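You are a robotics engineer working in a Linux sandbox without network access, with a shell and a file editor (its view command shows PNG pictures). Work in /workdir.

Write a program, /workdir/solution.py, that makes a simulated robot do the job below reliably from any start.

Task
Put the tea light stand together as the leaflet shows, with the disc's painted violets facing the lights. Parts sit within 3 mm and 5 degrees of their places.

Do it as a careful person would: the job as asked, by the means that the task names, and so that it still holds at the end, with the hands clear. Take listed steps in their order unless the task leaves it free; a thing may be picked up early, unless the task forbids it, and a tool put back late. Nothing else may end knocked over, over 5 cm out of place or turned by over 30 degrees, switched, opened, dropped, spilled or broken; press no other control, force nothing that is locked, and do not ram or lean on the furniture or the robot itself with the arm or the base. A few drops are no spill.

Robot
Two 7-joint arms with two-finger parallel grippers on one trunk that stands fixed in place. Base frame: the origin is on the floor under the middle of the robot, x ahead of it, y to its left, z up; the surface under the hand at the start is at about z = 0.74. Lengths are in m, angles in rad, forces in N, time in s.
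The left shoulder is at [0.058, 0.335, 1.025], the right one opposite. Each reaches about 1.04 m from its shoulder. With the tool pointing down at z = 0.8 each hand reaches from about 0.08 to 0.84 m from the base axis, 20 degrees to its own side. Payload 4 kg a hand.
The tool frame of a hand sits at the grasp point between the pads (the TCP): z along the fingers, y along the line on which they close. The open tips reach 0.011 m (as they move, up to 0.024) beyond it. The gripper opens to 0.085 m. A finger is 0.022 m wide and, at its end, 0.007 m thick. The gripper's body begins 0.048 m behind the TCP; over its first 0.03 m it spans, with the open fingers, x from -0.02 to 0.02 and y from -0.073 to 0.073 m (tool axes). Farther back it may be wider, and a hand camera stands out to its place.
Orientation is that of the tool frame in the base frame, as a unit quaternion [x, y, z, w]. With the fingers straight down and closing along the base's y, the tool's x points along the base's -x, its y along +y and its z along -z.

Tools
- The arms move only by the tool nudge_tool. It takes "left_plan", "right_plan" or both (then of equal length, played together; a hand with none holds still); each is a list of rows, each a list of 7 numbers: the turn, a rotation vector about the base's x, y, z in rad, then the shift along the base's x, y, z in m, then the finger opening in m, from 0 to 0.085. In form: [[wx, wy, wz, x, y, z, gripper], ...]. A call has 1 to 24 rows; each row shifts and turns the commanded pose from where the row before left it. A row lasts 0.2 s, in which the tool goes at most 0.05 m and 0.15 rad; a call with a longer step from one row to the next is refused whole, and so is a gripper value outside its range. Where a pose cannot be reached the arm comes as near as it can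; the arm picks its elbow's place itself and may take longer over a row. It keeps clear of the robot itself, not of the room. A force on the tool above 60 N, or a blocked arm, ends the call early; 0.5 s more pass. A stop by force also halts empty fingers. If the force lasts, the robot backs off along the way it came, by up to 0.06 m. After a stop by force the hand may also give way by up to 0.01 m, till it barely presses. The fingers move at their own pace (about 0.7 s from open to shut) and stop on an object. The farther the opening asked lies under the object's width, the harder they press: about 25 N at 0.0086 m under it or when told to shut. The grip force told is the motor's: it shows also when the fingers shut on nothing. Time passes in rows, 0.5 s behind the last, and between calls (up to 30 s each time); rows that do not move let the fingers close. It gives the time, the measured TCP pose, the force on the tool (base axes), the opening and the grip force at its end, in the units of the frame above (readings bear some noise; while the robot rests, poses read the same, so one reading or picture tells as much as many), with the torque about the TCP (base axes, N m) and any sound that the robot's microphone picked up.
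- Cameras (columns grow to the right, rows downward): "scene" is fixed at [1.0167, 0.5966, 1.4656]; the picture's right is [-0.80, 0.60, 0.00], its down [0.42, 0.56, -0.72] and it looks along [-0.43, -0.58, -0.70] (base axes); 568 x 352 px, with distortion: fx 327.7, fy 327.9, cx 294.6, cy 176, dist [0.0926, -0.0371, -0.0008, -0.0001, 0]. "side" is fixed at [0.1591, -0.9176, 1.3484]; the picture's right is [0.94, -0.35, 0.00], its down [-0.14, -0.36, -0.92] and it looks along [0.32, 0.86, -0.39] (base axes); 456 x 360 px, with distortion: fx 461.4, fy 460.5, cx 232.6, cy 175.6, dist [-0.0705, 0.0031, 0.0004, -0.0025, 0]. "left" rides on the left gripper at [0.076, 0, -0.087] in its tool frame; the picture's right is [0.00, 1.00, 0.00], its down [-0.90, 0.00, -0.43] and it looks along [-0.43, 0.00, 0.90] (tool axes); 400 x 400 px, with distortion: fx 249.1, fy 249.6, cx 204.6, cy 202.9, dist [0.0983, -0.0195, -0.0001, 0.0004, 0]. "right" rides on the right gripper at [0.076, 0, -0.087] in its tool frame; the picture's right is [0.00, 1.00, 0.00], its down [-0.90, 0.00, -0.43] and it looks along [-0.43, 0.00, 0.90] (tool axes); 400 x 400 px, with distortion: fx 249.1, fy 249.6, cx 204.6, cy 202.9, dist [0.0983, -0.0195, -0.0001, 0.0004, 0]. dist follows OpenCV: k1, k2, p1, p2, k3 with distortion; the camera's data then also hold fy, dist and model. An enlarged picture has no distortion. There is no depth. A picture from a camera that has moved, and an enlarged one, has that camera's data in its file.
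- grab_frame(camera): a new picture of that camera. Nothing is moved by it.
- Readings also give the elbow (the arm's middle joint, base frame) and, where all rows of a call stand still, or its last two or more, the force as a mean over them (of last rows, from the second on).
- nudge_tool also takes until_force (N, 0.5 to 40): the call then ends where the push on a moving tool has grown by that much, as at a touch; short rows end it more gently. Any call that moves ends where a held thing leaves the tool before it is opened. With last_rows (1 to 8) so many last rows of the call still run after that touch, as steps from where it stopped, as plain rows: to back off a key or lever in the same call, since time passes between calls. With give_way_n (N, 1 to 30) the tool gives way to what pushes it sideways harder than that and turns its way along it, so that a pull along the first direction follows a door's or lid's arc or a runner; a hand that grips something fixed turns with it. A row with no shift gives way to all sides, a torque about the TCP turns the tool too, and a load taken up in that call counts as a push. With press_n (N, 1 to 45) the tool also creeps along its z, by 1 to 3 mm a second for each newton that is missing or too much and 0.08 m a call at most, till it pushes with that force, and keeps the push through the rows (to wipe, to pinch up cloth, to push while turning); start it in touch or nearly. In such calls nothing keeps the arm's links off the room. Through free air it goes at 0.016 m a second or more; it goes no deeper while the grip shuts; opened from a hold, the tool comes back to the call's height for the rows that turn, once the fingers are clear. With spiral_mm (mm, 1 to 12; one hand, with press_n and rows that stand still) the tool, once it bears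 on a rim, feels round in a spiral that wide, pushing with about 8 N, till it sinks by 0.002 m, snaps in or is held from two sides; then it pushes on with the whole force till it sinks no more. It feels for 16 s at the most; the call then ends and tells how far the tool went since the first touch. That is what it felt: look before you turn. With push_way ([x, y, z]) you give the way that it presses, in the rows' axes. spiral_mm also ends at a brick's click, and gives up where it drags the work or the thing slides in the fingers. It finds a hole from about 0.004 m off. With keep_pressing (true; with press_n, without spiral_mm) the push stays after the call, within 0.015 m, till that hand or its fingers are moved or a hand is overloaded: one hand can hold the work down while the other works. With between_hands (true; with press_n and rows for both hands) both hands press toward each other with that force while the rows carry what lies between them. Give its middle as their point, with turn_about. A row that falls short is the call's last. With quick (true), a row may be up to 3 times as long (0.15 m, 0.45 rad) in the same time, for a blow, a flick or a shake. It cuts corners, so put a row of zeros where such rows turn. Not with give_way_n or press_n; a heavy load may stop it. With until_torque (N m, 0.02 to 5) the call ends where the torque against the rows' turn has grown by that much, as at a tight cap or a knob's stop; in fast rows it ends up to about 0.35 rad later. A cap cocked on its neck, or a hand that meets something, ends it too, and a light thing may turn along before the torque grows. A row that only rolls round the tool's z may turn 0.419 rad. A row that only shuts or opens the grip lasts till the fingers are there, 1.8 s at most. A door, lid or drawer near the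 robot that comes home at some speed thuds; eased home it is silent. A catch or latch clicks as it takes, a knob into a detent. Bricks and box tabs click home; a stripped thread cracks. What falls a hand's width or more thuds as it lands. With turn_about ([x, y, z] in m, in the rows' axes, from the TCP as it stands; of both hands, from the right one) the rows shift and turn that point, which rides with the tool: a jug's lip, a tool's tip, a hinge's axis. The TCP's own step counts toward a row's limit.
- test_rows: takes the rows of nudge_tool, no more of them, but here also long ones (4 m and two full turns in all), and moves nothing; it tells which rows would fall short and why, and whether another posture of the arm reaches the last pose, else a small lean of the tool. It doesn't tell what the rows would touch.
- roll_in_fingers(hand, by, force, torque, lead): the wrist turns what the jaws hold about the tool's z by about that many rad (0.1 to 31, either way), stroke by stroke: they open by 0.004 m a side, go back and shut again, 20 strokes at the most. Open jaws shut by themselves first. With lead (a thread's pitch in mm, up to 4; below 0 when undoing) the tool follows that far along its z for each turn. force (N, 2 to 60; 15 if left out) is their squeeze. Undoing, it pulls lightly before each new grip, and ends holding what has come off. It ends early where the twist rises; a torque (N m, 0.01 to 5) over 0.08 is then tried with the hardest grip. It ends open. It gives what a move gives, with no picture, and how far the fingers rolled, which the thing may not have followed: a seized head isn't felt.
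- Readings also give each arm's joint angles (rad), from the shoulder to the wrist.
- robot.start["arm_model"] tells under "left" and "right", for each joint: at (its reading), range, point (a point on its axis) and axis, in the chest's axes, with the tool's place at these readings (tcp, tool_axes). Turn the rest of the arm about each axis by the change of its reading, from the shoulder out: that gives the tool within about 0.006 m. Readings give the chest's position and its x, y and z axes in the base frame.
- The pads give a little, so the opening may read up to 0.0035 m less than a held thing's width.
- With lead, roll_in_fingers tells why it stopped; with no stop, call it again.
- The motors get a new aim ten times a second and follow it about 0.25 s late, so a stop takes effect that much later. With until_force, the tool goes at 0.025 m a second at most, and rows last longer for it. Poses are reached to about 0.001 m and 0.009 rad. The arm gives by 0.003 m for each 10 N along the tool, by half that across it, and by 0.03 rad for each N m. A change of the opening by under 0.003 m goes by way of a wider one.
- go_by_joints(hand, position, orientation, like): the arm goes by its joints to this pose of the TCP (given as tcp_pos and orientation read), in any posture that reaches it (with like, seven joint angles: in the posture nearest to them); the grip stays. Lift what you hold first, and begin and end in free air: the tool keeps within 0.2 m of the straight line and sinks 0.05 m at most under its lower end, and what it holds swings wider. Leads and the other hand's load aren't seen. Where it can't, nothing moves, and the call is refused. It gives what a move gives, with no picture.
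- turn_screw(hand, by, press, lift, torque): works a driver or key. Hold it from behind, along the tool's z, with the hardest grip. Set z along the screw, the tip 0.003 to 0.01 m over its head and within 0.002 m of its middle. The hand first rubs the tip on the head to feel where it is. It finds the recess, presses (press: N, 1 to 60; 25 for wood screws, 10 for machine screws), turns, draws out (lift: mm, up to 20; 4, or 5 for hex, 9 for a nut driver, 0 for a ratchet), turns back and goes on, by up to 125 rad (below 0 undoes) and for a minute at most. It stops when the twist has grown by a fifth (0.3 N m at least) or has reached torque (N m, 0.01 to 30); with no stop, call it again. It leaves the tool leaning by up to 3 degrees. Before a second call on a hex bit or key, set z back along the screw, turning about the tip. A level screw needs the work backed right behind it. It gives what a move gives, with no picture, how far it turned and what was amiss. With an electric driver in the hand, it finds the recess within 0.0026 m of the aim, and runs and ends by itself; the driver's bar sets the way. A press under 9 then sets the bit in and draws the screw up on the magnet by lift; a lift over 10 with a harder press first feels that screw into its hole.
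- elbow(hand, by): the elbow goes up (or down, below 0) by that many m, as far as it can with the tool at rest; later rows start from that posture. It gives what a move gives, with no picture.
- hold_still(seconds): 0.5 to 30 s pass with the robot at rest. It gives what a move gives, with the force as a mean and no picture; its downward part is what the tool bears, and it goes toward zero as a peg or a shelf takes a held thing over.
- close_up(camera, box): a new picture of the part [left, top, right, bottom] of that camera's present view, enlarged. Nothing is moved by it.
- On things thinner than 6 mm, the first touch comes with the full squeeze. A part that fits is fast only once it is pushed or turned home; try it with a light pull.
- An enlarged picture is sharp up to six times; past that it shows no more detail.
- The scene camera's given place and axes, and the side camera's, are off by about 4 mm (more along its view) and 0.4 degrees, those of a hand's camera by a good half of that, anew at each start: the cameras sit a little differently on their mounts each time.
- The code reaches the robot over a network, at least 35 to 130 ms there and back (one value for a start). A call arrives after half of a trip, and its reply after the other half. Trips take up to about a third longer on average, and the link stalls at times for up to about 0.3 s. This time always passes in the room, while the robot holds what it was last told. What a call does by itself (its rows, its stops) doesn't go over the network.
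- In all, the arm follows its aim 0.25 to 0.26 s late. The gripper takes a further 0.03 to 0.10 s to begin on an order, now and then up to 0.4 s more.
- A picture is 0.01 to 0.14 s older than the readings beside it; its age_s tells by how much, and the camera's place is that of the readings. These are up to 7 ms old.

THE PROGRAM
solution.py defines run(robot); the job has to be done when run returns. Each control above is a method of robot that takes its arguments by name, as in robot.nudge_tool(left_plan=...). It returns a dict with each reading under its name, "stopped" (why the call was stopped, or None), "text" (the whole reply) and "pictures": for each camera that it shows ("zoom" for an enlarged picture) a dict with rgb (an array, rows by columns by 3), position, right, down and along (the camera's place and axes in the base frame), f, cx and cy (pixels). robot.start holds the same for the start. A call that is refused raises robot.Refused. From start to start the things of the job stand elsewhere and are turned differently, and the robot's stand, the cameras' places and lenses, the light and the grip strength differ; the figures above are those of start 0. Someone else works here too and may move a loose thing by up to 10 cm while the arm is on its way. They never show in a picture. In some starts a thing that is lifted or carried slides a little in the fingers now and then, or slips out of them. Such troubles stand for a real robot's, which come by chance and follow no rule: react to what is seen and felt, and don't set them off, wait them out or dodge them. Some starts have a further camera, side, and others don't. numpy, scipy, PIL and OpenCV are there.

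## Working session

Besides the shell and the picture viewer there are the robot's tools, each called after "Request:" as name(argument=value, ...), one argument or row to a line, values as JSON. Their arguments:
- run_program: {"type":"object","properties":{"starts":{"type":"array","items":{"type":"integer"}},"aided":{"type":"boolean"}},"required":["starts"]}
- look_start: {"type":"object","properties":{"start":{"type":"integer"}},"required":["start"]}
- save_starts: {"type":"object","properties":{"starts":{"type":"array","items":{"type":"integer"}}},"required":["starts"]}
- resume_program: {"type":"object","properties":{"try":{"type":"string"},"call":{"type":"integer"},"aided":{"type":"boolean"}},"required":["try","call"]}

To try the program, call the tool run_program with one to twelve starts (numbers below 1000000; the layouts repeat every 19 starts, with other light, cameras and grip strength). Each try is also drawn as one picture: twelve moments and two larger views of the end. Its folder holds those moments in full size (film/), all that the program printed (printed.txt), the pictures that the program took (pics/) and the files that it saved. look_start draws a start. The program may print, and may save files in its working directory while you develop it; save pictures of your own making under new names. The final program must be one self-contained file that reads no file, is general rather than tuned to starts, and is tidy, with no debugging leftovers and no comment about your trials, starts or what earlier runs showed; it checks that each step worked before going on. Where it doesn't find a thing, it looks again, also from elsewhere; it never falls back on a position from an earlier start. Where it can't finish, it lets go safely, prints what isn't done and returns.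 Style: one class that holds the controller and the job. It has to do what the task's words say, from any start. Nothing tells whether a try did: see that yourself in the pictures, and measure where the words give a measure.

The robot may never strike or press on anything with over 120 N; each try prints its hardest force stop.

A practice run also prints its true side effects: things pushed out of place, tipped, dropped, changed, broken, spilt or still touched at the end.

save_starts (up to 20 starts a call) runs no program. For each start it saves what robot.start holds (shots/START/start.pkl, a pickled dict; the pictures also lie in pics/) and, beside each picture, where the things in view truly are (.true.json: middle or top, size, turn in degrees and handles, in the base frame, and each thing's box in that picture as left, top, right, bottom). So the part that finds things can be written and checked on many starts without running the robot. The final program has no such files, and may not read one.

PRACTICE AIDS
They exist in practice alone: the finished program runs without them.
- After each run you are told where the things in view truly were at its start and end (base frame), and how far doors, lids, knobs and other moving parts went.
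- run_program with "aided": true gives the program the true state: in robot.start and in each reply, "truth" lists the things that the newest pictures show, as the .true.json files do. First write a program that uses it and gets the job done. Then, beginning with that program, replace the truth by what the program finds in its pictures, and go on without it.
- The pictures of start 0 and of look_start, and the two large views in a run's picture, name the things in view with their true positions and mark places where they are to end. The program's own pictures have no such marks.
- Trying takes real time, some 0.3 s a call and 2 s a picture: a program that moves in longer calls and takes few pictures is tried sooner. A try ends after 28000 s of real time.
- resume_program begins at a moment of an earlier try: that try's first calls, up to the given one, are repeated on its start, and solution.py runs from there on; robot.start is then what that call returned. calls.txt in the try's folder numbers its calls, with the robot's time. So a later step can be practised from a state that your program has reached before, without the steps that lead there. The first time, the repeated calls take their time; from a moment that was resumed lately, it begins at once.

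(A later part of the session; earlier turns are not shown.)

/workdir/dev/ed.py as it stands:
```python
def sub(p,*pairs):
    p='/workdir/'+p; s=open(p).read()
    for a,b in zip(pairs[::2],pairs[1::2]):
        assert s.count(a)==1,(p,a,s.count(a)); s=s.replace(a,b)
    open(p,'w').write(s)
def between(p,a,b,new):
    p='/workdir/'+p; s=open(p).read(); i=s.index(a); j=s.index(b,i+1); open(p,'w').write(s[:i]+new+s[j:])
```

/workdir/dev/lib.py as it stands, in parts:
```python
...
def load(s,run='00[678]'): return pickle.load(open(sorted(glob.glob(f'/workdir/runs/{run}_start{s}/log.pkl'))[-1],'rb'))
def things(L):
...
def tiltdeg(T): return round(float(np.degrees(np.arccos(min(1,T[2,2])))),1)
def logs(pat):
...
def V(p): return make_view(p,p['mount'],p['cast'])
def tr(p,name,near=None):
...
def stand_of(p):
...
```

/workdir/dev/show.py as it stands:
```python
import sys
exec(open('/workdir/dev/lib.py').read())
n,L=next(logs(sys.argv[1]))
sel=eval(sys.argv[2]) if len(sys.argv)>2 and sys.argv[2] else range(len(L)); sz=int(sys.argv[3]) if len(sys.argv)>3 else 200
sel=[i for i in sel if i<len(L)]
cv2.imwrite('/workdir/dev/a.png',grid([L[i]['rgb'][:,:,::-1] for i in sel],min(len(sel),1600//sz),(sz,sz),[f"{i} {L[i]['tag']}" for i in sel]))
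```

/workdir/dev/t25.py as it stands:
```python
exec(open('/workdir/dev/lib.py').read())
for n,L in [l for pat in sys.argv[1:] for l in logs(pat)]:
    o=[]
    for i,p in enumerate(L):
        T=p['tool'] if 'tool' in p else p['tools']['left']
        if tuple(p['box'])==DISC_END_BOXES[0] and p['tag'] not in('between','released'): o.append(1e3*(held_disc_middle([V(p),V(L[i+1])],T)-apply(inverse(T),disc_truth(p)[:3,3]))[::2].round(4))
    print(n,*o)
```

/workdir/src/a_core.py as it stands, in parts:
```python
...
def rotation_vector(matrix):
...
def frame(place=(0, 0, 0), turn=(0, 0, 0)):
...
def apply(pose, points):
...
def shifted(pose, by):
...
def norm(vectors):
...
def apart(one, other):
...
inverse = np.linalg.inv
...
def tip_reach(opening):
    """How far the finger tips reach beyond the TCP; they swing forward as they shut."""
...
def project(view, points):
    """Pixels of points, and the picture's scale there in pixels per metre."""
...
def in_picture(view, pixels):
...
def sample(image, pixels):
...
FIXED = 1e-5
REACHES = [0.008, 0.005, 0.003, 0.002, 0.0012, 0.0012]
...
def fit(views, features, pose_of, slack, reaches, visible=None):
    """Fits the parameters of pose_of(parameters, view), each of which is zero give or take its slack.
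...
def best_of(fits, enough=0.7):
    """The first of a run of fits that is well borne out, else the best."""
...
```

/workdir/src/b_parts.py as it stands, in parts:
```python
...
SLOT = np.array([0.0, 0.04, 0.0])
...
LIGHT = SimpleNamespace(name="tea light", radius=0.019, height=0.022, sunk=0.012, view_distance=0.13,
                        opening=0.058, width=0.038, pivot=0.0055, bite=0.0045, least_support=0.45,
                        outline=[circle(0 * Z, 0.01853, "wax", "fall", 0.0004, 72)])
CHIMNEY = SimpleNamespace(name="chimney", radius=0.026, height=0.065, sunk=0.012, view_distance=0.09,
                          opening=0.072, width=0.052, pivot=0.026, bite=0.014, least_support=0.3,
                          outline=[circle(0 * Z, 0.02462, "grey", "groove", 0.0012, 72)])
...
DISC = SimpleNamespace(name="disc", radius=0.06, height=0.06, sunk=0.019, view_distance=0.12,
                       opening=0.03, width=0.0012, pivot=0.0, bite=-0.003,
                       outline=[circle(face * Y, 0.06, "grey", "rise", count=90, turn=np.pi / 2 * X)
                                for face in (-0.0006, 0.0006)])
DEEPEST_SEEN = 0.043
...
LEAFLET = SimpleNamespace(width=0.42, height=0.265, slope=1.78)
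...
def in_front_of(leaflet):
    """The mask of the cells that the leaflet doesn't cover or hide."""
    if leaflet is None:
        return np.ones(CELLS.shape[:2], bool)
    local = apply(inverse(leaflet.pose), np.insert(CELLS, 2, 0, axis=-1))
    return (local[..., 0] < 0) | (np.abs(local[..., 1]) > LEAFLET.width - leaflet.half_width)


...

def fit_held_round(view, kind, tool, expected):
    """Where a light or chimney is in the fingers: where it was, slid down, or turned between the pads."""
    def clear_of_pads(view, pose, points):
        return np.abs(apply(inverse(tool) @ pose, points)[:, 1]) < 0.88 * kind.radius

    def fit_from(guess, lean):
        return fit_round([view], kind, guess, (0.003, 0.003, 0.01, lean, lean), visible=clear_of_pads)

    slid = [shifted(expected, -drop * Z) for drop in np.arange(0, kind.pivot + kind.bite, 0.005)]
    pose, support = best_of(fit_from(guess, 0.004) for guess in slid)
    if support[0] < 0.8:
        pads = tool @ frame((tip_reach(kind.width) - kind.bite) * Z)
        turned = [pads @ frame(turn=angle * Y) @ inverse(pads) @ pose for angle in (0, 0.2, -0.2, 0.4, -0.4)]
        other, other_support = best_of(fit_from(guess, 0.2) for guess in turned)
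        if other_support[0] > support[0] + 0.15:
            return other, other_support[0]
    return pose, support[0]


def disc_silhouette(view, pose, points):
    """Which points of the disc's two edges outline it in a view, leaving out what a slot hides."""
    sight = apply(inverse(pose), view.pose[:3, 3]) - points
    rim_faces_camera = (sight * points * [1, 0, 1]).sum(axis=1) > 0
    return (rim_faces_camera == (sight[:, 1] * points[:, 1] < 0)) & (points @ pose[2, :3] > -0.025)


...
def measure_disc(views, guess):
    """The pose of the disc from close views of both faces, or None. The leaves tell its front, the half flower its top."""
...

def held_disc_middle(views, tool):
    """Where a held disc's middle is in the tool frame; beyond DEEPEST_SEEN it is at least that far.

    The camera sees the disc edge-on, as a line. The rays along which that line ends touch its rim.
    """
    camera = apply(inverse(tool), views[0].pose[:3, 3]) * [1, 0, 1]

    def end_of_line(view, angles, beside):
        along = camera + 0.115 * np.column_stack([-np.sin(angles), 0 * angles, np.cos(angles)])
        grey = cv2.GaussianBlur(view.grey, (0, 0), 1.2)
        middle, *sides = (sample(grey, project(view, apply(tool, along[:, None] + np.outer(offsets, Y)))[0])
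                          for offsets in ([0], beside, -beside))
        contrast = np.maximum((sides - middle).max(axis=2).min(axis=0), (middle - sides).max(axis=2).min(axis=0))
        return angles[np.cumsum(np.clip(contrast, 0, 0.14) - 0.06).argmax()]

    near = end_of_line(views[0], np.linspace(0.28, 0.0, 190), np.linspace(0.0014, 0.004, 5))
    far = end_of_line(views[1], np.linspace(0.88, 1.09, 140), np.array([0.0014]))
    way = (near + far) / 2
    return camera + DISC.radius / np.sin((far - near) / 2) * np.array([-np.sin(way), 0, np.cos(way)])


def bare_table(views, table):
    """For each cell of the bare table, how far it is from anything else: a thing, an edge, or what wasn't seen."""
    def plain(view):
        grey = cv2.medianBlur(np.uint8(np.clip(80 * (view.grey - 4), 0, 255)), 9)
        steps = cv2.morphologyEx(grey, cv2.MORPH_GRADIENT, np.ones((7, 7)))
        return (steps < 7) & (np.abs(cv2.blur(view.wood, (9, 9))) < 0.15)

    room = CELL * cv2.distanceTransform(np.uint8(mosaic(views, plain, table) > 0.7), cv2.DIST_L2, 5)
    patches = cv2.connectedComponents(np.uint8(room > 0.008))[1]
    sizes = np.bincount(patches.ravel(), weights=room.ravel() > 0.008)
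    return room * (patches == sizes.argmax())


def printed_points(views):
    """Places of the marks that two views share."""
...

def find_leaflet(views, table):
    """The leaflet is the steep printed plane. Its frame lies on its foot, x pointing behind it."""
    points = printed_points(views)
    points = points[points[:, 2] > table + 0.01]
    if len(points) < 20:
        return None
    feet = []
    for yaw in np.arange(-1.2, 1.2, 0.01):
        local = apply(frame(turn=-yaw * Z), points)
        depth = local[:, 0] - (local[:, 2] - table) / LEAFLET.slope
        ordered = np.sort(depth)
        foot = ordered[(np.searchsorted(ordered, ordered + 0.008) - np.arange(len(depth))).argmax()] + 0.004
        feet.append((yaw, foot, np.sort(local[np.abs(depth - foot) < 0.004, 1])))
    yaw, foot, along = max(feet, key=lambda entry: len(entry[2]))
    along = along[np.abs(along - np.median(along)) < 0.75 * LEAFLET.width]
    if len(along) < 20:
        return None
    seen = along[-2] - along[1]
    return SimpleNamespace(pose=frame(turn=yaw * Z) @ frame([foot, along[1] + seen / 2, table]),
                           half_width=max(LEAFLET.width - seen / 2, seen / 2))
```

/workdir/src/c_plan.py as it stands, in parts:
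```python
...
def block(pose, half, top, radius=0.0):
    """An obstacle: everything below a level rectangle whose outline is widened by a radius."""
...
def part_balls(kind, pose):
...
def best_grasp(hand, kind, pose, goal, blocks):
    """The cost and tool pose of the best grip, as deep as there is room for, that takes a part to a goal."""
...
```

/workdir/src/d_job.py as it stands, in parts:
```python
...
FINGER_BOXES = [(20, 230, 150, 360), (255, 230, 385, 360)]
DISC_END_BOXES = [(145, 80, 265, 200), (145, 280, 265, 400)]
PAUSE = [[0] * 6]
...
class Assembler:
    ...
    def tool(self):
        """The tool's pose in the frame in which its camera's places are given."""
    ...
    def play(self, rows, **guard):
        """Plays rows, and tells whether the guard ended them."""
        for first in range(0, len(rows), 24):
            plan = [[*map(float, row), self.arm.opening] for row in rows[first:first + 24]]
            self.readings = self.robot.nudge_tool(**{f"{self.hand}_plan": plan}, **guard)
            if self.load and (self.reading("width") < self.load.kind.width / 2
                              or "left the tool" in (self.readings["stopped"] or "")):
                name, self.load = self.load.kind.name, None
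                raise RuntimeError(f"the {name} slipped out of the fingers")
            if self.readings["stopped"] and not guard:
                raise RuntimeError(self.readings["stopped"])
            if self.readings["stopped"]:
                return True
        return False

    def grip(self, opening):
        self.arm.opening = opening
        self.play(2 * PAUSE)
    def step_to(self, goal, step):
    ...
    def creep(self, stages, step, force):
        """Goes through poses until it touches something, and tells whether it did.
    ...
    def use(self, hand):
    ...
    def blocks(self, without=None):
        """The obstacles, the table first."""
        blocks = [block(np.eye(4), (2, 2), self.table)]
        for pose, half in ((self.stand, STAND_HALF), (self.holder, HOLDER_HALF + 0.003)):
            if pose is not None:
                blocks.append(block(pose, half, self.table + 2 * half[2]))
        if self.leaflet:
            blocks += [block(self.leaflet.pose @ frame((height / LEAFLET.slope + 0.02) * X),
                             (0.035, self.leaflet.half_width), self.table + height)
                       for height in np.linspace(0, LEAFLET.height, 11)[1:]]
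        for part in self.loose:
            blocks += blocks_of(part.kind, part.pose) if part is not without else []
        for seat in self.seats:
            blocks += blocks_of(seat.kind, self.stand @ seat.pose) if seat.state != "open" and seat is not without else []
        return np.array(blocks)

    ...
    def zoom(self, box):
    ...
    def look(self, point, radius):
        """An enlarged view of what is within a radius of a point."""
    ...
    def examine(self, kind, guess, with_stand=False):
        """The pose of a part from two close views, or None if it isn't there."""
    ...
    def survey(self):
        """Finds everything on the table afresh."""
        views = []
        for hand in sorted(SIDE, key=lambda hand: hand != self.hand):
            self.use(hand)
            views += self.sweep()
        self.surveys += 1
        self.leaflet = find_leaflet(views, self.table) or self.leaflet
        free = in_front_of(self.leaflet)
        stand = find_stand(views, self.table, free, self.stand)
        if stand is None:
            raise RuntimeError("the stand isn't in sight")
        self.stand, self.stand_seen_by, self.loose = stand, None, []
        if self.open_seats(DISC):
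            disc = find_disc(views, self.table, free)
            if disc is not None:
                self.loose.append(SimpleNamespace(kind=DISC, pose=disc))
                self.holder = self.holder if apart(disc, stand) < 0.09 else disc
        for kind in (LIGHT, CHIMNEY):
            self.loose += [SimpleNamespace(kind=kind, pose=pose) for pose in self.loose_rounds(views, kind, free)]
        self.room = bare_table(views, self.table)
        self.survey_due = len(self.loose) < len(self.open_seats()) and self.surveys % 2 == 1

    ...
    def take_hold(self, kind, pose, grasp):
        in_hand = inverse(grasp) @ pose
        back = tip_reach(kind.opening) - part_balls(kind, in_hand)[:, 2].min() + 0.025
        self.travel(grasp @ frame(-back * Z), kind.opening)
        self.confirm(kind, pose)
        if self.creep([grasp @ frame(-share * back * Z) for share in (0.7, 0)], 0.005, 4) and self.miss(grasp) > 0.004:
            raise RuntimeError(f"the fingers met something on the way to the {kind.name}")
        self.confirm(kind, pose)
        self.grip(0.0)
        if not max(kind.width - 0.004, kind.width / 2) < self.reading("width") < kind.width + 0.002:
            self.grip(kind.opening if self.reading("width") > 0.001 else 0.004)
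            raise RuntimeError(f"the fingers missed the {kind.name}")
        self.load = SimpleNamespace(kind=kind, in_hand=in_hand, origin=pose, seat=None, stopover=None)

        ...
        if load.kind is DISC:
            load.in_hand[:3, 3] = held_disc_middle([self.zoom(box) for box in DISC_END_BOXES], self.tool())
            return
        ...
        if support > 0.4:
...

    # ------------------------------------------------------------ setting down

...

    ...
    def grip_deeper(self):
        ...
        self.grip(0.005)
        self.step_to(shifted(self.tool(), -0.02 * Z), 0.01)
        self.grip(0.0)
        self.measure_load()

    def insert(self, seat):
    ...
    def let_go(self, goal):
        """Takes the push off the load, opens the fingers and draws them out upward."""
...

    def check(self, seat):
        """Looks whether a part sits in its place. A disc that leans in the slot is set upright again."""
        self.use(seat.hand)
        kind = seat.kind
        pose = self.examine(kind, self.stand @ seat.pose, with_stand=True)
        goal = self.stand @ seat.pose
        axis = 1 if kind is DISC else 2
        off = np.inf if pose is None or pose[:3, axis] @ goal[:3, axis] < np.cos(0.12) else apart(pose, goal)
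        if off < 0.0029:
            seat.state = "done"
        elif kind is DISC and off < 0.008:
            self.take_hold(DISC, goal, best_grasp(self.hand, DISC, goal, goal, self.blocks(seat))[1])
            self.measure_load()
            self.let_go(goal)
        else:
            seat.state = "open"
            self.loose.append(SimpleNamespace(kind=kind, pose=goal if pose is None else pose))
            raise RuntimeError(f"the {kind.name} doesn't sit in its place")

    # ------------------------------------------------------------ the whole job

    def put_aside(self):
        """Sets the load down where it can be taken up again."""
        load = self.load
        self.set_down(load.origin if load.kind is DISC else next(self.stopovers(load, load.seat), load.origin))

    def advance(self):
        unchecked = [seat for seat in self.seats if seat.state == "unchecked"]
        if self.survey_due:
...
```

View /workdir/dev/a.png

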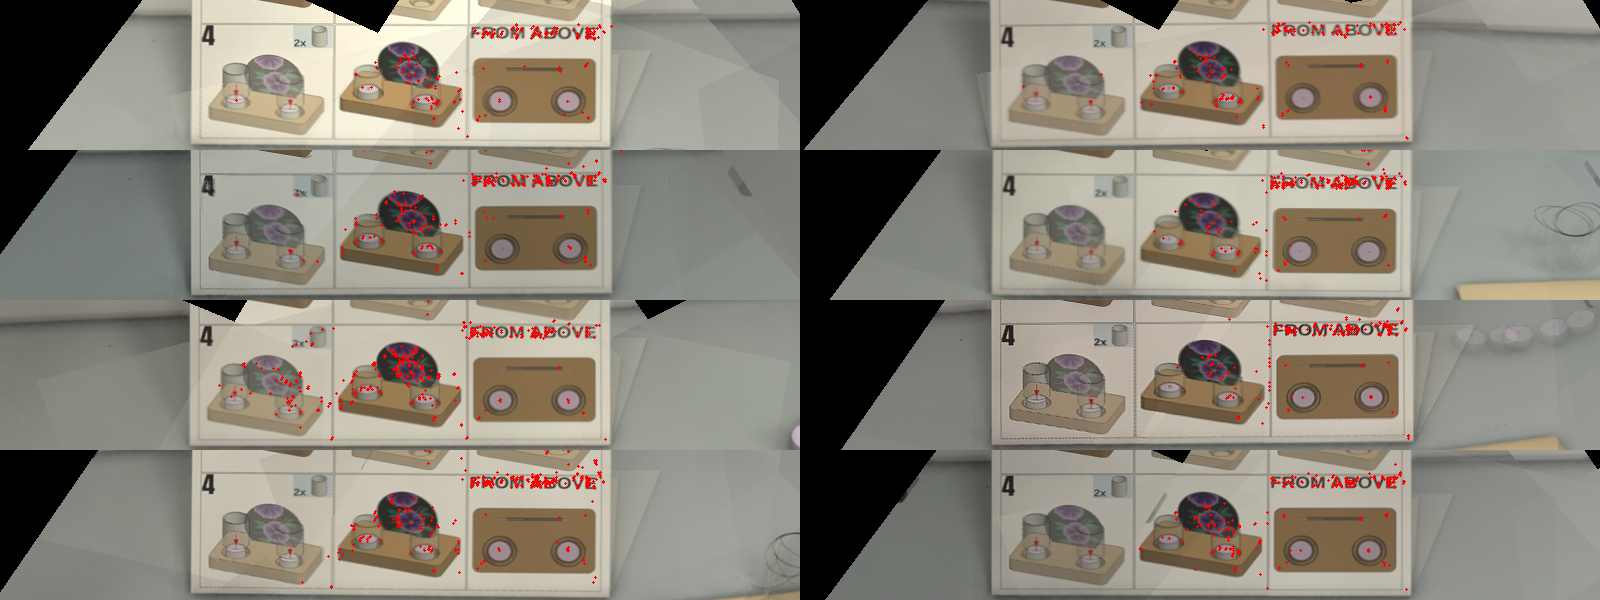

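```bash
cd /workdir && cat > /tmp/e.py <<'EOF'
import sys; sys.path.insert(0,'/workdir/dev')
from ed import *
P='src/b_parts.py'
s=open('/workdir/'+P).read()
i=s.index('def find_leaflet')
s=s[:i]+'''def find_leaflet(views, table):
    """The leaflet is the steep printed plane of cream paper. Its frame lies mid-foot, x pointing behind it."""
    points = printed_points(views)
    points = points[points[:, 2] > table + 0.01]
    if len(points) < 20:
        return None
    feet = []
    for yaw in np.arange(-1.2, 1.2, 0.01):
        local = apply(frame(turn=-yaw * Z), points)
        depth = local[:, 0] - (local[:, 2] - table) / LEAFLET.slope
        ordered = np.sort(depth)
        foot = ordered[(np.searchsorted(ordered, ordered + 0.008) - np.arange(len(depth))).argmax()] + 0.004
        feet.append((yaw, foot, local[np.abs(depth - foot) <= 0.0041, 1]))
    yaw, foot, marks = max(feet, key=lambda entry: len(entry[2]))
    if len(marks) < 20:
        return None
    plane = frame(turn=yaw * Z) @ frame([foot, np.median(marks), table])
    steps = np.linspace(-LEAFLET.width, LEAFLET.width, 201)
    spots = apply(plane, [[[height / LEAFLET.slope, step, height] for step in steps] for height in np.arange(0.01, 0.13, 0.01)])
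    paper = np.zeros(len(steps))
    for view in views:
        pixels = project(view, spots)[0]
        paper += (np.sign(sample(view.wood, pixels) - 0.06) * in_picture(view, pixels)).mean(axis=0)
    return plane @ frame(steps[np.convolve(np.clip(paper, -0.5, 0.5), np.ones(101), "same").argmax()] * Y)
'''
open('/workdir/'+P,'w').write(s)
sub(P,'inverse(leaflet.pose)','inverse(leaflet)','LEAFLET.width - leaflet.half_width','LEAFLET.width / 2',
 'def end_of_line(view, angles, beside):','def end_of_line(view, angles, beside, least):',
 'np.clip(contrast, 0, 0.14) - 0.06','np.clip(contrast / least, 0, 2.3) - 1',
 'np.linspace(0.0014, 0.004, 5))','np.linspace(0.0014, 0.004, 5), 0.15)','np.array([0.0014]))','np.array([0.0014]), 0.06)')
between(P,'def fit_held_round','def disc_silhouette','''def fit_held_round(view, kind, tool, expected):
    """Where a light or chimney is in the fingers: it may have slid down, or also have turned between the pads."""
    pads = tool @ frame((tip_reach(kind.width) - kind.bite) * Z)

    def clear_of_pads(view, pose, points):
        return np.abs(apply(inverse(tool) @ pose, points)[:, 1]) < (1 if kind is LIGHT else 0.88) * kind.radius

    def fit_from(drop, turn, slack):
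        def pose_of(parameters, view=None):
            moved = pads @ frame([*parameters[2:], 0], (turn + parameters[1]) * Y) @ inverse(pads)
            return moved @ shifted(expected, -(drop + parameters[0]) * Z)

        parameters, support = fit([view], kind.outline, pose_of, [0.01, *slack, 0.001], REACHES[2:], clear_of_pads)
        return pose_of(parameters), support

    slid, support = best_of(fit_from(drop, 0, (FIXED, FIXED)) for drop in np.arange(0, kind.pivot + kind.bite, 0.005))
    turned, turned_support = best_of(fit_from((expected - slid)[2, 3], turn, (0.2, 0.0003)) for turn in (0, 0.2, -0.2, 0.4, -0.4))
    differs = norm(apply(turned - slid, -kind.height * Z)) > 0.0012 or norm((turned - slid)[:3, 2]) > 0.03
    if differs and turned_support[0] > min(max(support[0] + 0.15, 0.7), 0.9):
        return turned, turned_support[0]
    return slid, support[0]


''')
P='src/d_job.py'
sub(P,'''        if self.leaflet:
            blocks += [block(self.leaflet.pose @ frame((height / LEAFLET.slope + 0.02) * X),
                             (0.035, self.leaflet.half_width), self.table + height)''','''        if self.leaflet is not None:
            blocks += [block(self.leaflet @ frame((height / LEAFLET.slope + 0.02) * X),
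                             (0.035, LEAFLET.width / 2 + 0.01), self.table + height)''')
EOF
python3 /tmp/e.py; cat > dev/t29.py <<'EOF'
import sys
exec(open('/workdir/dev/lib.py').read())
def surveys(L):
    S=[p for p in L if p['tag']=='sweep' and p['box'][1]<100]
    return [S[i:i+24] for i in range(0,len(S)-23,24)]
if __name__=='__main__':
  for n,L in logs(sys.argv[1]):
    T=[t for t in things(L) if 'leaflet' in t['name']]
    print(n,*[apply(inverse(find_leaflet([V(p) for p in S],.74)),T[0]['centre'])[:2]*1e3 for S in surveys(L)[:3]])
EOF
python3 dev/t29.py '015*'; python3 dev/t25.py '01[345]*' | cut -c1-250
```

```text
015_start190 [97.76 -0.08] [97.04  3.16]
015_start194 [99.71  1.89] [98.66 -0.02]
015_start196 [97.7   0.89] [99.67  1.56]
015_start197 [98.04  1.19] [96.57 -0.4 ]
015_start200 [99.9  -0.76] [98.3   1.85]
015_start202 [97.56  3.69] [97.81  2.69] [95.93  3.01]
015_start203 [99.8   3.86] [99.61  2.88] [99.24  6.3 ]
015_start205 [98.56  3.75]
013_start0 [-0.4 -0.2] [-0.8  0.3] [ 0.8 -0. ] [-0.1  0. ]
013_start1 [-1.  -0.1] [-1.7  3.7] [-1.  0.] [-0.4 -0.2]
013_start12 [-0.8 -0.1] [-0.6  0.7] [ 0.2 -0.1] [-0.1 -0.3]
013_start13 [-0.9 -0.3] [-0.7 -0.2] [-0.4 -0.3] [-0.6 -0.6]
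013_start18 [ 0.7 -0.1] [0.6 0.3] [ 0.3 -0.3] [ 0.3 -1.2]
013_start4 [-0.6  0. ] [-1.2 -0.2] [0.2 0.2] [ 0.1 -0.2]
013_start6 [-0.2 -0.5] [-0.1 -2.5] [-0.9 -0.6] [-1.3 -0.3]
013_start8 [ 0.7 -0.5] [0.2 0.4] [ 0.7 -0.6] [ 0.4 -0.4]
014_start1 [-1.5  1.8] [-0.2 -0.5] [ 0.1 -0.5] [-0.2 -0.5]
014_start2 [-1.3 -4.2] [-0.8 -4.7] [-1.6 -3.8] [  1.3 -28.3]
014_start5 [-0.8 -0.6] [-0.6 -0.6]
014_start9 [ 0.1 -0.5] [ 0.5 -1. ] [-0.  -0.8]
015_start190 [-0.8 -0.9] [-1.  0.] [-1.1 -0.1]
015_start194 [0.7 0. ] [ 1.1 -0.1] [ 0.4 -0.3] [ 0.5 -0.1]
015_start196 [ 3.  -1.5] [10.  -6.5] [ 6.5 -4.1] [ 9.4 -5.5] [ 4.7 -2.2] [ 9.5 -5.2] [ 4.5 -2.7]
015_start197 [ 0.6 -0.5] [ 0.8 -0.1] [ 1.  -0.3]
015_start200 [0.4 0.1] [ 1.2 -0.4] [ 0.4 -0.2]
015_start202 [-1.3 -0.6] [-1.5 -0.2] [-1.7 -0.2]
015_start203 [-0.7  0. ] [ 1.1 -0.3] [ 1.5 -0.4] [ 0.9 -0.1]
015_start205 [-1.1 -1.3] [0.6 0.3] [0.5 0.1]
```

```bash
cd /workdir && cat > dev/t31.py <<'EOF'
import sys
exec(open('/workdir/dev/lib.py').read())
# replay in-hand measurement; compare with truth (minus frame offset estimated from stand)
np.set_printoptions(precision=1)
for n,L in logs(sys.argv[1]):
    ih=None; s=''
    for i,p in enumerate(L):
        if not p['load']:
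            if s: print(n[2:],s)
            ih=None; s=''; continue
        if p['load'][0]=='disc' or p['tag']!='measure_load': continue
        kind=LIGHT if p['load'][0]=='tea light' else CHIMNEY
        if ih is None: ih=p['load'][1]; s=kind.name[0]+str(i)
        seen,sup=fit_held_round(V(p),kind,p['tool'],p['tool']@ih)
        new=inverse(p['tool'])@seen
        c=apply(seen,-kind.height/2*Z); t=tr(p,'tea light' if kind is LIGHT else 'glass chimney',c)
        if t is None: continue
        e=p['tool'][:3,:3].T@(c-t['centre']-[.0008,0,0])*1e3
        if len(s)<200: s+=f" | e{e[[0,2]]} t{tiltdeg(seen):.0f}/{t['tilt']} s{sup:.2f}{'*' if norm((new-ih)[:3,2])>.002 else ''}"
        if sup>.4: ih=new
EOF
python3 dev/t31.py '01[45]*'
```

```text
4_start1 t37 | e[ 0.1 -0.5] t0/0 s0.97 | e[ 0.4 -1.1] t0/1 s0.99
4_start1 t50 | e[-1.6 -0.1] t0/0 s1.00 | e[-0.6 -0.1] t0/0 s0.99
4_start1 c61 | e[-0.9 -1.3] t0/0 s0.95 | e[-0.2 -1. ] t0/0 s0.89
4_start1 c72 | e[-1.2 -0.7] t0/0 s0.91 | e[-1.5 -1. ] t0/0 s0.67
4_start2 t43 | e[ 0.8 -2.1] t0/1 s1.00 | e[ 0.4 -2. ] t0/0 s0.99
4_start2 t54 | e[-1.2 -0.5] t28/29 s0.99* | e[-0.9  0.1] t2/1 s0.94
4_start2 c67 | e[-0.3 -0.4] t0/0 s0.98 | e[-0.8 -0.9] t0/1 s0.80
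4_start2 c100 | e[-0.1 -1.2] t15/15 s0.87 | e[-0.3 -1.3] t0/0 s0.78
4_start5 t39 | e[-1.  -1.1] t0/0 s0.99 | e[-1.1 -0.3] t0/0 s1.00
4_start5 t50 | e[-1.3  0.3] t0/0 s1.00 | e[-1.9  0.1] t0/0 s1.00
4_start5 c61 | e[-0.6 -1.3] t0/0 s0.95 | e[-0.6 -1.5] t0/0 s0.96
4_start5 c72 | e[ 0.1 -2. ] t0/0 s0.91 | e[ 0.2 -2.1] t0/0 s0.85
4_start9 t37 | e[-0.4  0.4] t0/0 s0.99 | e[-0.3  0.3] t0/0 s1.00
4_start9 t66 | e[-0.7 -2. ] t4/3 s0.96* | e[ 1.4 -4.2] t9/7 s0.79*
4_start9 c77 | e[ 0.5 -1.4] t0/0 s0.76 | e[ 0.  -2.2] t0/1 s0.75
4_start9 c128 | e[-0.2  0.1] t0/0 s0.96 | e[ 0.7 -0.5] t0/0 s0.67 | e[ 0.7 -0.9] t0/1 s0.73
5_start190 t49 | e[ 0.9 -1.2] t0/0 s0.99 | e[-0.1 -0.5] t0/1 s0.94 | e[ 0.8 -1.3] t0/0 s1.00
5_start190 t63 | e[ 0.7 -1.4] t17/18 s1.00
5_start190 t94 | e[ 0.6 -0.8] t0/0 s0.99 | e[ 0.7 -0.5] t0/0 s0.97 | e[ 0.9 -0.6] t0/0 s0.92
5_start190 c106 | e[-1.7 -0.5] t0/0 s0.98 | e[-1.3 -0.7] t0/0 s0.85 | e[-1.1 -0.1] t0/0 s0.76
5_start190 c120 | e[-0.2 -2.4] t0/0 s0.64 | e[ 0.5 -1.6] t0/0 s0.66 | e[-0.5 -1.7] t0/0 s0.80
5_start194 t47 | e[-0.3  0.7] t30/30 s0.96 | e[-1.9  0.5] t0/0 s0.97 | e[-1.2  0.4] t0/0 s1.00
5_start194 t61 | e[-0.2 -1.9] t0/1 s0.92 | e[ 1. -2.] t0/1 s0.94 | e[ 0.8 -2.2] t0/1 s0.97
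5_start194 c75 | e[-0.1  0. ] t0/0 s0.84 | e[0.1 0.6] t0/0 s0.40 | e[-0.3 -0.3] t0/0 s0.53 | e[0.2 0.5] t0/0 s0.49 | e[-0.6 -0.2] t0/0 s0.56 | e[-0.5  0.6] t0/0 s0.43 | e[-0.5  2.6] t0/2 s0.52 | e[-0.7  2.7] t0/2 s0.45
5_start194 c120 | e[-1.1 -0.4] t0/0 s0.95 | e[-0.4  0.3] t0/0 s0.96 | e[-0.5  0.4] t0/0 s0.96
5_start194 c132 | e[ 0.9 -1.1] t0/0 s0.91 | e[ 0. -0.] t0/1 s0.91 | e[-0.  -0.2] t0/0 s0.94 | e[-0.6 -0.8] t0/0 s0.93 | e[-0.1 -0.4] t0/0 s0.94
5_start196 t86 | e[-0.4 -1.5] t0/0 s1.00 | e[-0.2 -1.1] t0/0 s0.99 | e[-0.1 -1.5] t0/0 s0.93
5_start196 t98 | e[-0.7 -1.3] t0/0 s0.99 | e[-0.3 -1.2] t0/0 s0.97 | e[-0.6 -0.8] t0/0 s0.96
5_start196 c110 | e[-0.7 -1.4] t0/0 s0.89 | e[-0.5 -0.9] t0/0 s0.64 | e[ 0.1 -1.3] t0/0 s0.69 | e[-0.2 -1.5] t0/0 s0.71 | e[ 0.1 -0.9] t0/0 s0.72
5_start196 c124 | e[-1.3 -0.8] t0/0 s0.87 | e[-0.5 -1.3] t0/0 s0.81 | e[-0.4 -0.8] t0/0 s0.59
5_start197 t76 | e[ 0.5 -2.7] t0/0 s0.96 | e[ 0.6 -2.2] t0/0 s0.89 | e[-0.1 -1.8] t0/0 s0.97
5_start197 t88 | e[ 0.4 -2. ] t0/0 s0.85 | e[ 0.  -2.7] t0/1 s0.93 | e[ 0.6 -1.9] t0/0 s0.93
5_start197 c100 | e[-0.9 -1.4] t17/17 s0.78 | e[-0.1 -2.3] t0/1 s0.84 | e[ 0.1 -1.7] t0/1 s0.82
5_start197 c114 | e[ 0.3 -0.5] t15/15 s0.96 | e[ 0.6 -0.8] t0/0 s0.76 | e[ 0.4 -0. ] t0/0 s0.74
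5_start200 t47 | e[-0.2 -0.5] t22/21 s1.00 | e[ 0.8 -0.7] t0/2 s0.99 | e[ 0.9 -0.3] t0/2 s0.99
5_start200 t59 | e[-0.4  0.2] t17/17 s1.00* | e[-1.2  0.3] t5/4 s0.99 | e[-1.4 -0.2] t5/4 s1.00 | e[-0.5 -0.2] t5/4 s1.00 | e[-1.  -0.2] t5/4 s1.00 | e[-1.2  0.1] t5/4 s0.99 | e[-1.1  0.4] t4/4 s0.99 | e[-1.3  0.1] t4/4 s1.00
5_start200 t104 | e[-0.8 -0.6] t0/0 s0.99 | e[-0.8 -0.1] t0/1 s0.97 | e[-0.7 -0.2] t0/0 s0.99
5_start200 c116 | e[-0.9  0.1] t0/0 s0.84 | e[-0.9 -0.1] t0/0 s0.91 | e[-0.9  0.2] t0/0 s0.91
5_start200 c130 | e[ 0.3 -1.4] t16/16 s0.95 | e[-1.5 -0. ] t0/0 s0.85 | e[-1.3  0.3] t0/1 s0.85
5_start202 t76 | e[-0.5 -1.7] t0/0 s1.00 | e[ 0.2 -1.6] t0/0 s1.00 | e[-0.3 -0.9] t0/0 s0.76
5_start202 t90 | e[0.2 0. ] t0/0 s0.97 | e[-0.8 -1. ] t0/0 s1.00 | e[-0.5 -0.2] t0/0 s0.96
5_start202 c104 | e[ 0.1 -1.4] t11/12 s0.96 | e[ 0.9 -1.7] t0/1 s0.69 | e[ 0.8 -1.2] t0/1 s0.75
5_start203 t53 | e[-1.4  1. ] t2/0 s0.97* | e[-0.3  0.8] t2/0 s1.00 | e[-0.7  0.9] t2/1 s0.99
5_start205 t47 | e[ 0.8 -0.5] t0/0 s0.94 | e[ 0.3 -0.8] t0/0 s0.99 | e[ 0.3 -0.5] t0/0 s1.00
5_start205 t61 | e[-0.8 -1.4] t0/0 s0.97 | e[ 1.1 -0.6] t0/0 s0.97 | e[ 1.1 -1.1] t0/0 s0.96
5_start205 c75 | e[-0.6 -0.8] t0/0 s0.87 | e[-1.2 -0.7] t0/0 s0.47 | e[-0.8 -0.8] t0/0 s0.58 | e[-0.4 -0.5] t0/0 s0.69 | e[-0.9 -0.4] t0/1 s0.60
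5_start205 c91 | e[ 1.6 -1.3] t0/0 s0.91 | e[ 1.3 -1.4] t0/0 s0.85 | e[ 1.7 -1. ] t0/0 s0.80
```

```bash
cd /workdir && grep -E "measure_load|hold_plumb|measure_disc" runs/015_start196/trace.txt | head -20 | cut -c1-220; python3 dev/show.py 015_start196 '[32,33,34,35,37,38,39,40]' 300
```

```text
  79.2 # 32 l    measure_disc (v v) <[645.1 260.8 808.8] y120.7 t[ 1.4 -2.4]> -> <[644.7 260.1 809.9] y-59.6 t[ 1.4 -2.4]> 0.0s
  90.8 # 34 l    measure_load  -> None <[640.2 263.  865.9] y120.1 t[-6.5 -7.2]> w 0.0011 F [-0.1, 0.0, 1.0] in <[ 3.4  0.  24.6] y180.0 t[0.  9.2]> TRUE  disc [0.643, 0.26, 0.84] t93
  97.6 # 36 l        measure_load  -> None <[540.8  21.3 892.6] y-31.4 t[4.9 8. ]> w 0.0011 F [0.4, 0.1, 0.5] in <[ 9.1  0.  20.5] y180.0 t[0.  9.2]> TRUE  disc [0.536, 0.024, 0.866] t90
 104.8 # 39 l      measure_load  -> None <[536.5  23.8 844. ] y-31.9 t[4.9 7.8]> w 0.0011 F [1.7, -1.1, 0.9] in <[ 5.   0.  23.4] y180.0 t[0.  9.2]> TRUE  disc [0.531, 0.027, 0.817] t90
 106.5 # 41 l      measure_load  -> None <[535.8  24.3 863.6] y-31.8 t[5. 8.]> w 0.0011 F [0.3, 0.4, 0.2] in <[ 8.5  0.  21.5] y180.0 t[0.  9.2]> TRUE  disc [0.531, 0.027, 0.837] t90
 113.2 # 43 l      measure_load  -> None <[536.8  23.5 843. ] y-31.5 t[4.7 7.6]> w 0.0011 F [0.5, -0.5, -0.2] in <[ 3.8  0.  24.1] y180.0 t[0.  9.2]> TRUE  disc [0.532, 0.026, 0.817] t90
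 114.8 # 45 l      measure_load  -> None <[536.2  24.1 863.6] y-31.5 t[4.8 7.6]> w 0.0011 F [0.1, 0.4, -0.9] in <[ 7.9  0.  21.9] y180.0 t[0.  9.2]> TRUE  disc [0.531, 0.027, 0.837] t90
 121.4 # 47 l      measure_load  -> None <[538.1  24.2 842.6] y-32.0 t[4.6 7.8]> w 0.0011 F [0.1, -1.3, 0.3] in <[ 2.9  0.  24.5] y180.0 t[0.  9.2]> TRUE  disc [0.533, 0.027, 0.816] t90
 126.3 # 47 l        hold_plumb  <[540.7  21.7 810.5] y148.4 t[ 0. -0.]> 0.8431 -> None <[541.3  21.2 843.3] y-31.7 t[4.6 7.7]> w 0.0011 F [-0.2, -0.5, 0.6] in <[ 2.9  0.  24.5] y180.0 t[0.  9.2]> TRUE  disc [0.536, 0.02
 138.7 # 51 l    measure_disc (v v) <[540.7  21.8 810.5] y148.4 t[ 0. -0.]> -> <[541.1  23.4 810.6] y148.5 t[-1.4  0.8]> 0.0s
 238.5 # 87 r    measure_load  -> None <[ 619.2 -170.9  814.9] y45.1 t[-0.1 -0.1]> w 0.0376 F [0.5, -0.2, 0.3] in <[-0.6 -0.  13.1] y45.2 t[0. 0.]> TRUE light [0.619, -0.171, 0.79] t0
 241.5 # 88 r        measure_load  -> None <[619.   46.  843.5] y70.3 t[0.2 0. ]> w 0.0376 F [0.5, 0.0, 0.1] in <[-0.6 -0.  13. ] y45.2 t[0. 0.]> TRUE light [0.619, 0.046, 0.819] t0
 249.2 # 90 r      measure_load  -> None <[618.7  43.3 793.9] y70.3 t[-0.1 -0.4]> w 0.0376 F [-0.4, -0.3, -0.2] in <[-0.6 -0.  12.9] y45.2 t[0. 0.]> TRUE light [0.619, 0.043, 0.769] t0
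 286.1 # 99 r    measure_load  -> None <[ 767.4 -357.2  805.7] y-33.6 t[-5.  -7.7]> w 0.0378 F [-0.5, -0.4, 0.2] in <[ 1.   0.  12.6] y-33.8 t[ 0.  -9.2]> TRUE light [0.77, -0.359, 0.781] t0
 292.6 #100 r        measure_load  -> None <[521.9 104.7 842.7] y-68.1 t[-8.3 -3.2]> w 0.0378 F [0.2, -0.1, 0.7] in <[ 1.1  0.  12.6] y-33.8 t[ 0.1 -9.2]> TRUE light [0.523, 0.102, 0.818] t0
 300.2 #102 r      measure_load  -> None <[521.7 106.  793.4] y-68.4 t[-8.5 -3.2]> w 0.0378 F [-0.5, -0.7, -0.6] in <[ 0.8 -0.  13.1] y-33.8 t[ 0.1 -9.2]> TRUE light [0.523, 0.103, 0.769] t0
 331.8 #111 r    measure_load  -> None <[ 487.7 -139.7  816.8] y43.6 t[-0.1  0.5]> w 0.0516 F [-0.4, -0.8, 0.0] in <[ -1.   -0.1 -18.5] y43.6 t[-0.  0.]> TRUE imney [0.488, -0.14, 0.802] t0
 337.8 #112 r        measure_load  -> None <[523.1 103.8 856.1] y69.0 t[-0.3  0.1]> w 0.0516 F [-0.8, 0.2, 0.1] in <[ -1.3  -0.4 -18.1] y43.6 t[-0.  0.]> TRUE imney [0.523, 0.104, 0.842] t0
 343.9 #114 r      measure_load  -> None <[524.  104.4 816.5] y68.6 t[-0.1 -0. ]> w 0.0516 F [0.0, -0.3, 0.6] in <[ -1.   -0.1 -18.4] y43.6 t[-0.1  0. ]> TRUE imney [0.524, 0.104, 0.802] t0
 345.4 #115 r      measure_load  -> None <[523.7 104.2 836.7] y68.6 t[-0.1 -0. ]> w 0.0516 F [-0.8, -0.4, -0.9] in <[ -0.9  -0.1 -18.6] y43.6 t[-0.1  0. ]> TRUE imney [0.524, 0.104, 0.822] t0
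```

View /workdir/dev/a.png

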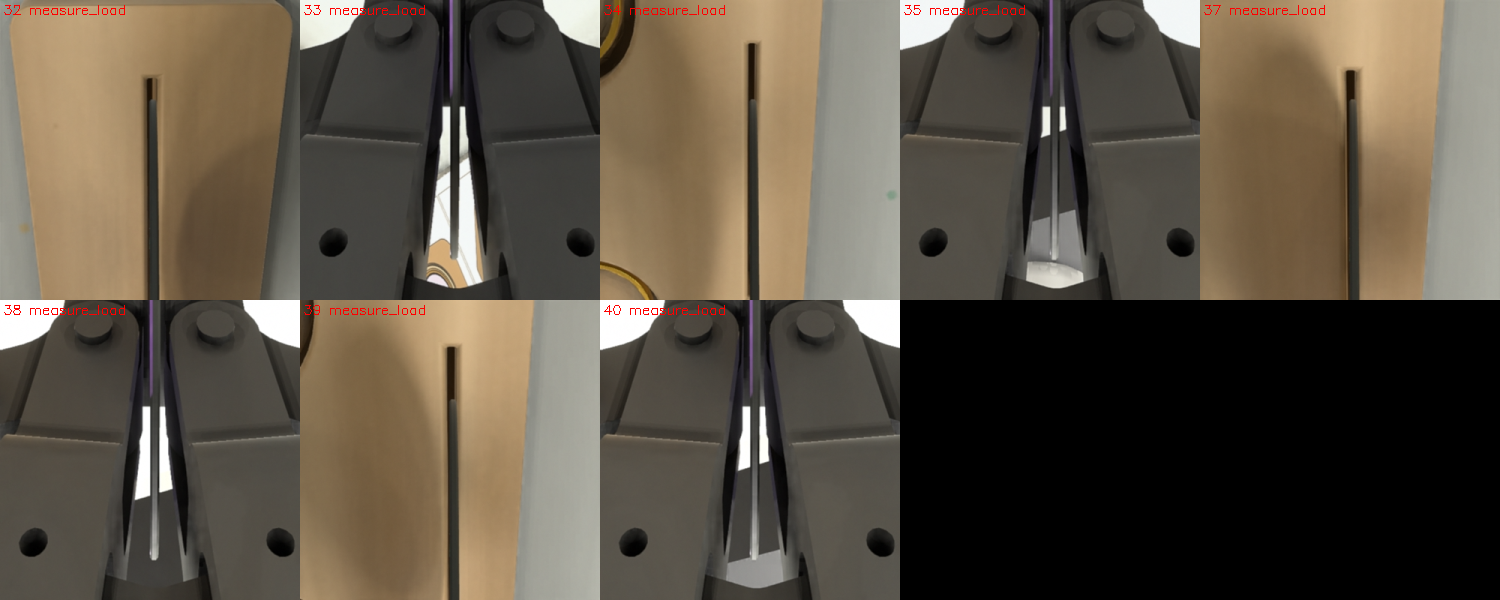

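```bash
cd /workdir && cat > dev/t32.py <<'EOF'
import sys,re
exec(open('/workdir/dev/lib.py').read())
np.set_printoptions(precision=1)
for n,L in logs(sys.argv[1]):
    clock={}
    txt=open(f'/workdir/runs/{n}/trace.txt').read()
    for m in re.finditer(r'^\s*([\d.]+) #\s*(\d+)',txt,re.M): clock.setdefault(int(m[2])-1,float(m[1]))
    last=None; s=''
    for i,p in enumerate(L):
        t=p['truth'] and tr(p,'finished violet disc'); st=p['truth'] and tr(p,'tea light stand')
        if t and st and not (p['load'] and p['load'][0]=='disc'):
            c=(apply(inverse(stand_of(p)),t['centre'])-SLOT)[:2]*1e3
            if norm(c)<10 and (t['centre'],t['tilt'])!=last: s+=f" {clock.get(i,0):.0f}s{c}t{t['tilt']};"; last=(t['centre'],t['tilt'])
    print(n,s[:400])
    print('    seen',[(m[1],m[2]) for m in re.finditer(r'^\s*(\d+)\.\d #.*measure_disc.*-> .*t(\[.*\])>',txt,re.M)][1:])
EOF
python3 dev/t32.py '01[45]*'
```

```text
014_start1  0s[-2.4  2. ]t89; 0s[-2.3  1. ]t88; 0s[0.5 3.3]t86; 0s[-2.1 -1. ]t90;
    seen [('101', '[ 1.1 -0.1]'), ('310', '[ 1.7 -0.2]'), ('377', '[ 4.1 -0.4]'), ('402', '[-0.1  0. ]')]
014_start2  0s[-1.3 -1.1]t90;
    seen [('116', '[-0.  0.]'), ('400', '[-0.1  0.1]')]
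014_start5  0s[-0.1  0.2]t90; 0s[0.7 0.8]t90; 0s[-2.3 -0.1]t90;
    seen [('97', '[-0.  0.]'), ('298', '[ 0.1 -0.1]')]
014_start9  0s[-3.  -0.9]t90; 0s[-0.1 -0.4]t90;
    seen [('102', '[ 0.  -0.2]'), ('440', '[ 0.1 -0.4]'), ('465', '[-0.   0.1]')]
015_start190  0s[ 0.8 -0.2]t90;
    seen [('117', '[0.1 0.1]'), ('403', '[0.2 0.2]')]
015_start194  0s[0.6 2.4]t88; 433s[1.8 3.3]t87; 0s[1.5 1.3]t90;
    seen [('122', '[-1.6 -0.3]'), ('450', '[-3.1 -0.5]'), ('474', '[0.1 0. ]')]
015_start196  0s[ 0.3 -0.9]t92; 249s[ 0.9 -1.7]t92; 300s[-0.8 -2.8]t93; 398s[-0.3 -3.6]t93;
    seen [('138', '[-1.4  0.8]'), ('429', '[-2.4  1.5]')]
015_start197  0s[-2.2 -0.7]t90;
    seen [('117', '[ 0.1 -0.2]'), ('377', '[ 0.2 -0.4]')]
015_start200  0s[-0.5  2. ]t88; 207s[-0.5  3. ]t88; 405s[-1.5  3.1]t87;
    seen [('112', '[1.6 0.1]'), ('430', '[2.4 0.1]')]
015_start202  0s[-0.6 -1.1]t90; 218s[ 1.5 -0.2]t90;
    seen [('119', '[-0.1 -0.1]')]
015_start203  0s[-0.1  3.7]t86; 0s[2.3 0.5]t90;
    seen [('118', '[3.5 1.3]'), ('145', '[0.4 0.1]')]
015_start205  0s[-2.7  0.2]t90;
    seen [('118', '[0.1 0.3]'), ('353', '[0.1 0.5]')]
```

```bash
cd /workdir
cat > /tmp/e.py <<'EOF'
import sys; sys.path.insert(0,'/workdir/dev')
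from ed import *
P='src/b_parts.py'
between(P,'def held_disc_middle','def bare_table','''def fit_held_disc(view, tool, expected):
    """Where a held disc has slid down to; beyond DEEPEST_SEEN from the TCP it is at least that far.

    The camera sees the disc edge-on, as a line between the fingers. The ray along which it ends touches the rim.
    """
    angles = np.linspace(0.88, 1.09, 140)
    probes = (apply(inverse(tool), view.pose[:3, 3]) * [1, 0, 1]
              + 0.115 * np.column_stack([-np.sin(angles), 0 * angles, np.cos(angles)]))
    grey = cv2.GaussianBlur(view.grey, (0, 0), 1.2)
    middle, *sides = (sample(grey, project(view, apply(tool, probes + side * Y))[0]) for side in (0, -0.0014, 0.0014))
    contrast = np.maximum((sides - middle).min(axis=0), (middle - sides).min(axis=0))
    end = angles[np.cumsum(np.clip(contrast, 0, 0.14) - 0.06).argmax()]
    inward = tool[:3, :3] @ [np.cos(end), 0, np.sin(end)]
    return shifted(expected, (DISC.radius - inward @ (expected - view.pose)[:3, 3]) / inward[2] * Z)


''')
P='src/d_job.py'
sub(P,'DISC_END_BOXES = [(145, 80, 265, 200), (145, 280, 265, 400)]','HELD_DISC_BOX = (145, 280, 265, 400)',
'self.leaflet = find_leaflet(views, self.table) or self.leaflet','''leaflet = find_leaflet(views, self.table)
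        self.leaflet = self.leaflet if leaflet is None else leaflet''',
'''        in_hand = inverse(grasp) @ pose
        back = tip_reach(kind.opening) - part_balls(kind, in_hand)[:, 2].min() + 0.025''','''        back = tip_reach(kind.opening) - part_balls(kind, inverse(grasp) @ pose)[:, 2].min() + 0.025''',
'''        self.load = SimpleNamespace(kind=kind, in_hand=in_hand, origin=pose, seat=None, stopover=None)''',
'''        landed = inverse(self.tool()) @ grasp  # the pads centre the part, so only an error along them remains
        in_hand = frame(landed[:3, 3] * [1, 0, 1], rotation_vector(landed) * Y) @ inverse(grasp) @ pose
        self.load = SimpleNamespace(kind=kind, in_hand=in_hand, origin=pose, seat=None, stopover=None)''',
'''        self.step_to(shifted(self.tool(), -0.02 * Z), 0.01)
        self.grip(0.0)''','''        self.creep([shifted(self.tool(), -0.02 * Z)], 0.002, 4)
        self.grip(0.0)''',
)
between(P,'        load = self.load\n        if load.kind is DISC:\n            load.in_hand[:3, 3]','    # ------------------------------------------------------------ setting down','''        load = self.load
        if load.kind is DISC:
            view = self.zoom(HELD_DISC_BOX)
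            seen = fit_held_disc(view, self.tool(), self.tool() @ load.in_hand)
        else:
            view = self.look((self.tool() @ load.in_hand)[:3, 3] - 0.01 * Z, load.kind.radius + 0.02)
            seen = fit_held_round(view, load.kind, self.tool(), self.tool() @ load.in_hand)
        load.in_hand = inverse(self.tool()) @ seen

''')
sub('src/b_parts.py','''        return turned, turned_support[0]
    return slid, support[0]
''','''        return turned
    return slid if support[0] > 0.4 else expected
''')
between(P,'    def check(self, seat):','    # ------------------------------------------------------------ the whole job','''    def check(self, seat):
        """Looks whether a part sits in its place."""
        self.use(seat.hand)
        kind = seat.kind
        pose = self.examine(kind, self.stand @ seat.pose, with_stand=True)
        goal, axis = self.stand @ seat.pose, 1 if kind is DISC else 2
        if (pose is None or pose[:3, axis] @ goal[:3, axis] < np.cos(0.12)
                or apart(pose, goal) > (0.008 if kind is DISC else 0.0029)):
            seat.state = "open"
            self.loose.append(SimpleNamespace(kind=kind, pose=goal if pose is None else pose))
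            raise RuntimeError(f"the {kind.name} doesn't sit in its place")
        if kind is DISC and abs(pose[2, 1]) > 0.012:
            self.set_upright(seat, pose)
        else:
            seat.state = "done"

    def set_upright(self, seat, pose):
        """Straightens a disc that leans in the slot, since it would go on sagging."""
        goal = self.stand @ seat.pose
        rolled = np.clip((inverse(goal) @ pose)[0, 3], -0.002, 0.002)
        plumb = goal @ frame(rolled * X, rolled / DISC.radius * Y)
        cost, grasp = best_grasp(self.hand, DISC, plumb, goal, self.blocks(seat))
        if cost == np.inf:
            raise RuntimeError("there is no room to straighten the disc")
        self.take_hold(DISC, plumb, grasp)
        self.let_go(goal)

''')
EOF
python3 /tmp/e.py; cat > dev/t25.py <<'EOF'
import sys
exec(open('/workdir/dev/lib.py').read())
np.set_printoptions(precision=1)
for n,L in logs(sys.argv[1]):
    s='';ih=None
    for p in L:
        if not p.get('load'): ih=None
        elif tuple(p['box'])==HELD_DISC_BOX:
            if ih is None: ih=p['load'][1].copy(); ih[0,3]=0
            seen=fit_held_disc(V(p),p['tool'],p['tool']@ih); t=tr(p,'finished violet disc')
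            s+=f" {(p['tool'][:3,:3].T@(seen[:3,3]-t['centre']))[[0,2]]*1e3}"
    print(n,s)
EOF
python3 dev/t25.py '01[45]*'
```

```text
014_start1  [0.7 0.4] [ 1.6 -1.7] [-1.1  0.3] [-0.7 -0.2]
014_start2  [ 0.3 -5.6] [ 0.7 -6. ] [-0.2 -4.9] [ -0.9 -26.4]
014_start5  [-0.8 -0.7] [-0.7 -0.4]
014_start9  [-0.9  0. ] [-0.7 -0. ] [ 2.8 -2.6]
015_start190  [ 0.7 -2. ] [ 0.6 -1.3] [ 0.4 -1.1]
015_start194  [0.7 0.1] [ 1.3 -0.2] [ 0.5 -0.3] [-2.2  1.5]
015_start196  [0.  0.1] [ 1.3 -1.6] [ 2.1 -1.6] [ 1.3 -0.9] [ 1.5 -0.5] [ 2.  -0.9] [ 1.8 -1.1]
015_start197  [ 1.7 -1.3] [ 2.  -0.9] [ 2.3 -1.1]
015_start200  [ 0.9 -0.2] [ 1.5 -0.5] [ 1.2 -0.6]
015_start202  [-0.7 -1. ] [-0.9 -0.6] [-1.1 -0.6]
015_start203  [-1.1  0.2] [ 0.7 -0.2] [ 1.1 -0.1] [ 1.9 -0.7]
015_start205  [-1.2 -1.2] [0.5 0.4] [0.5 0.1]
```

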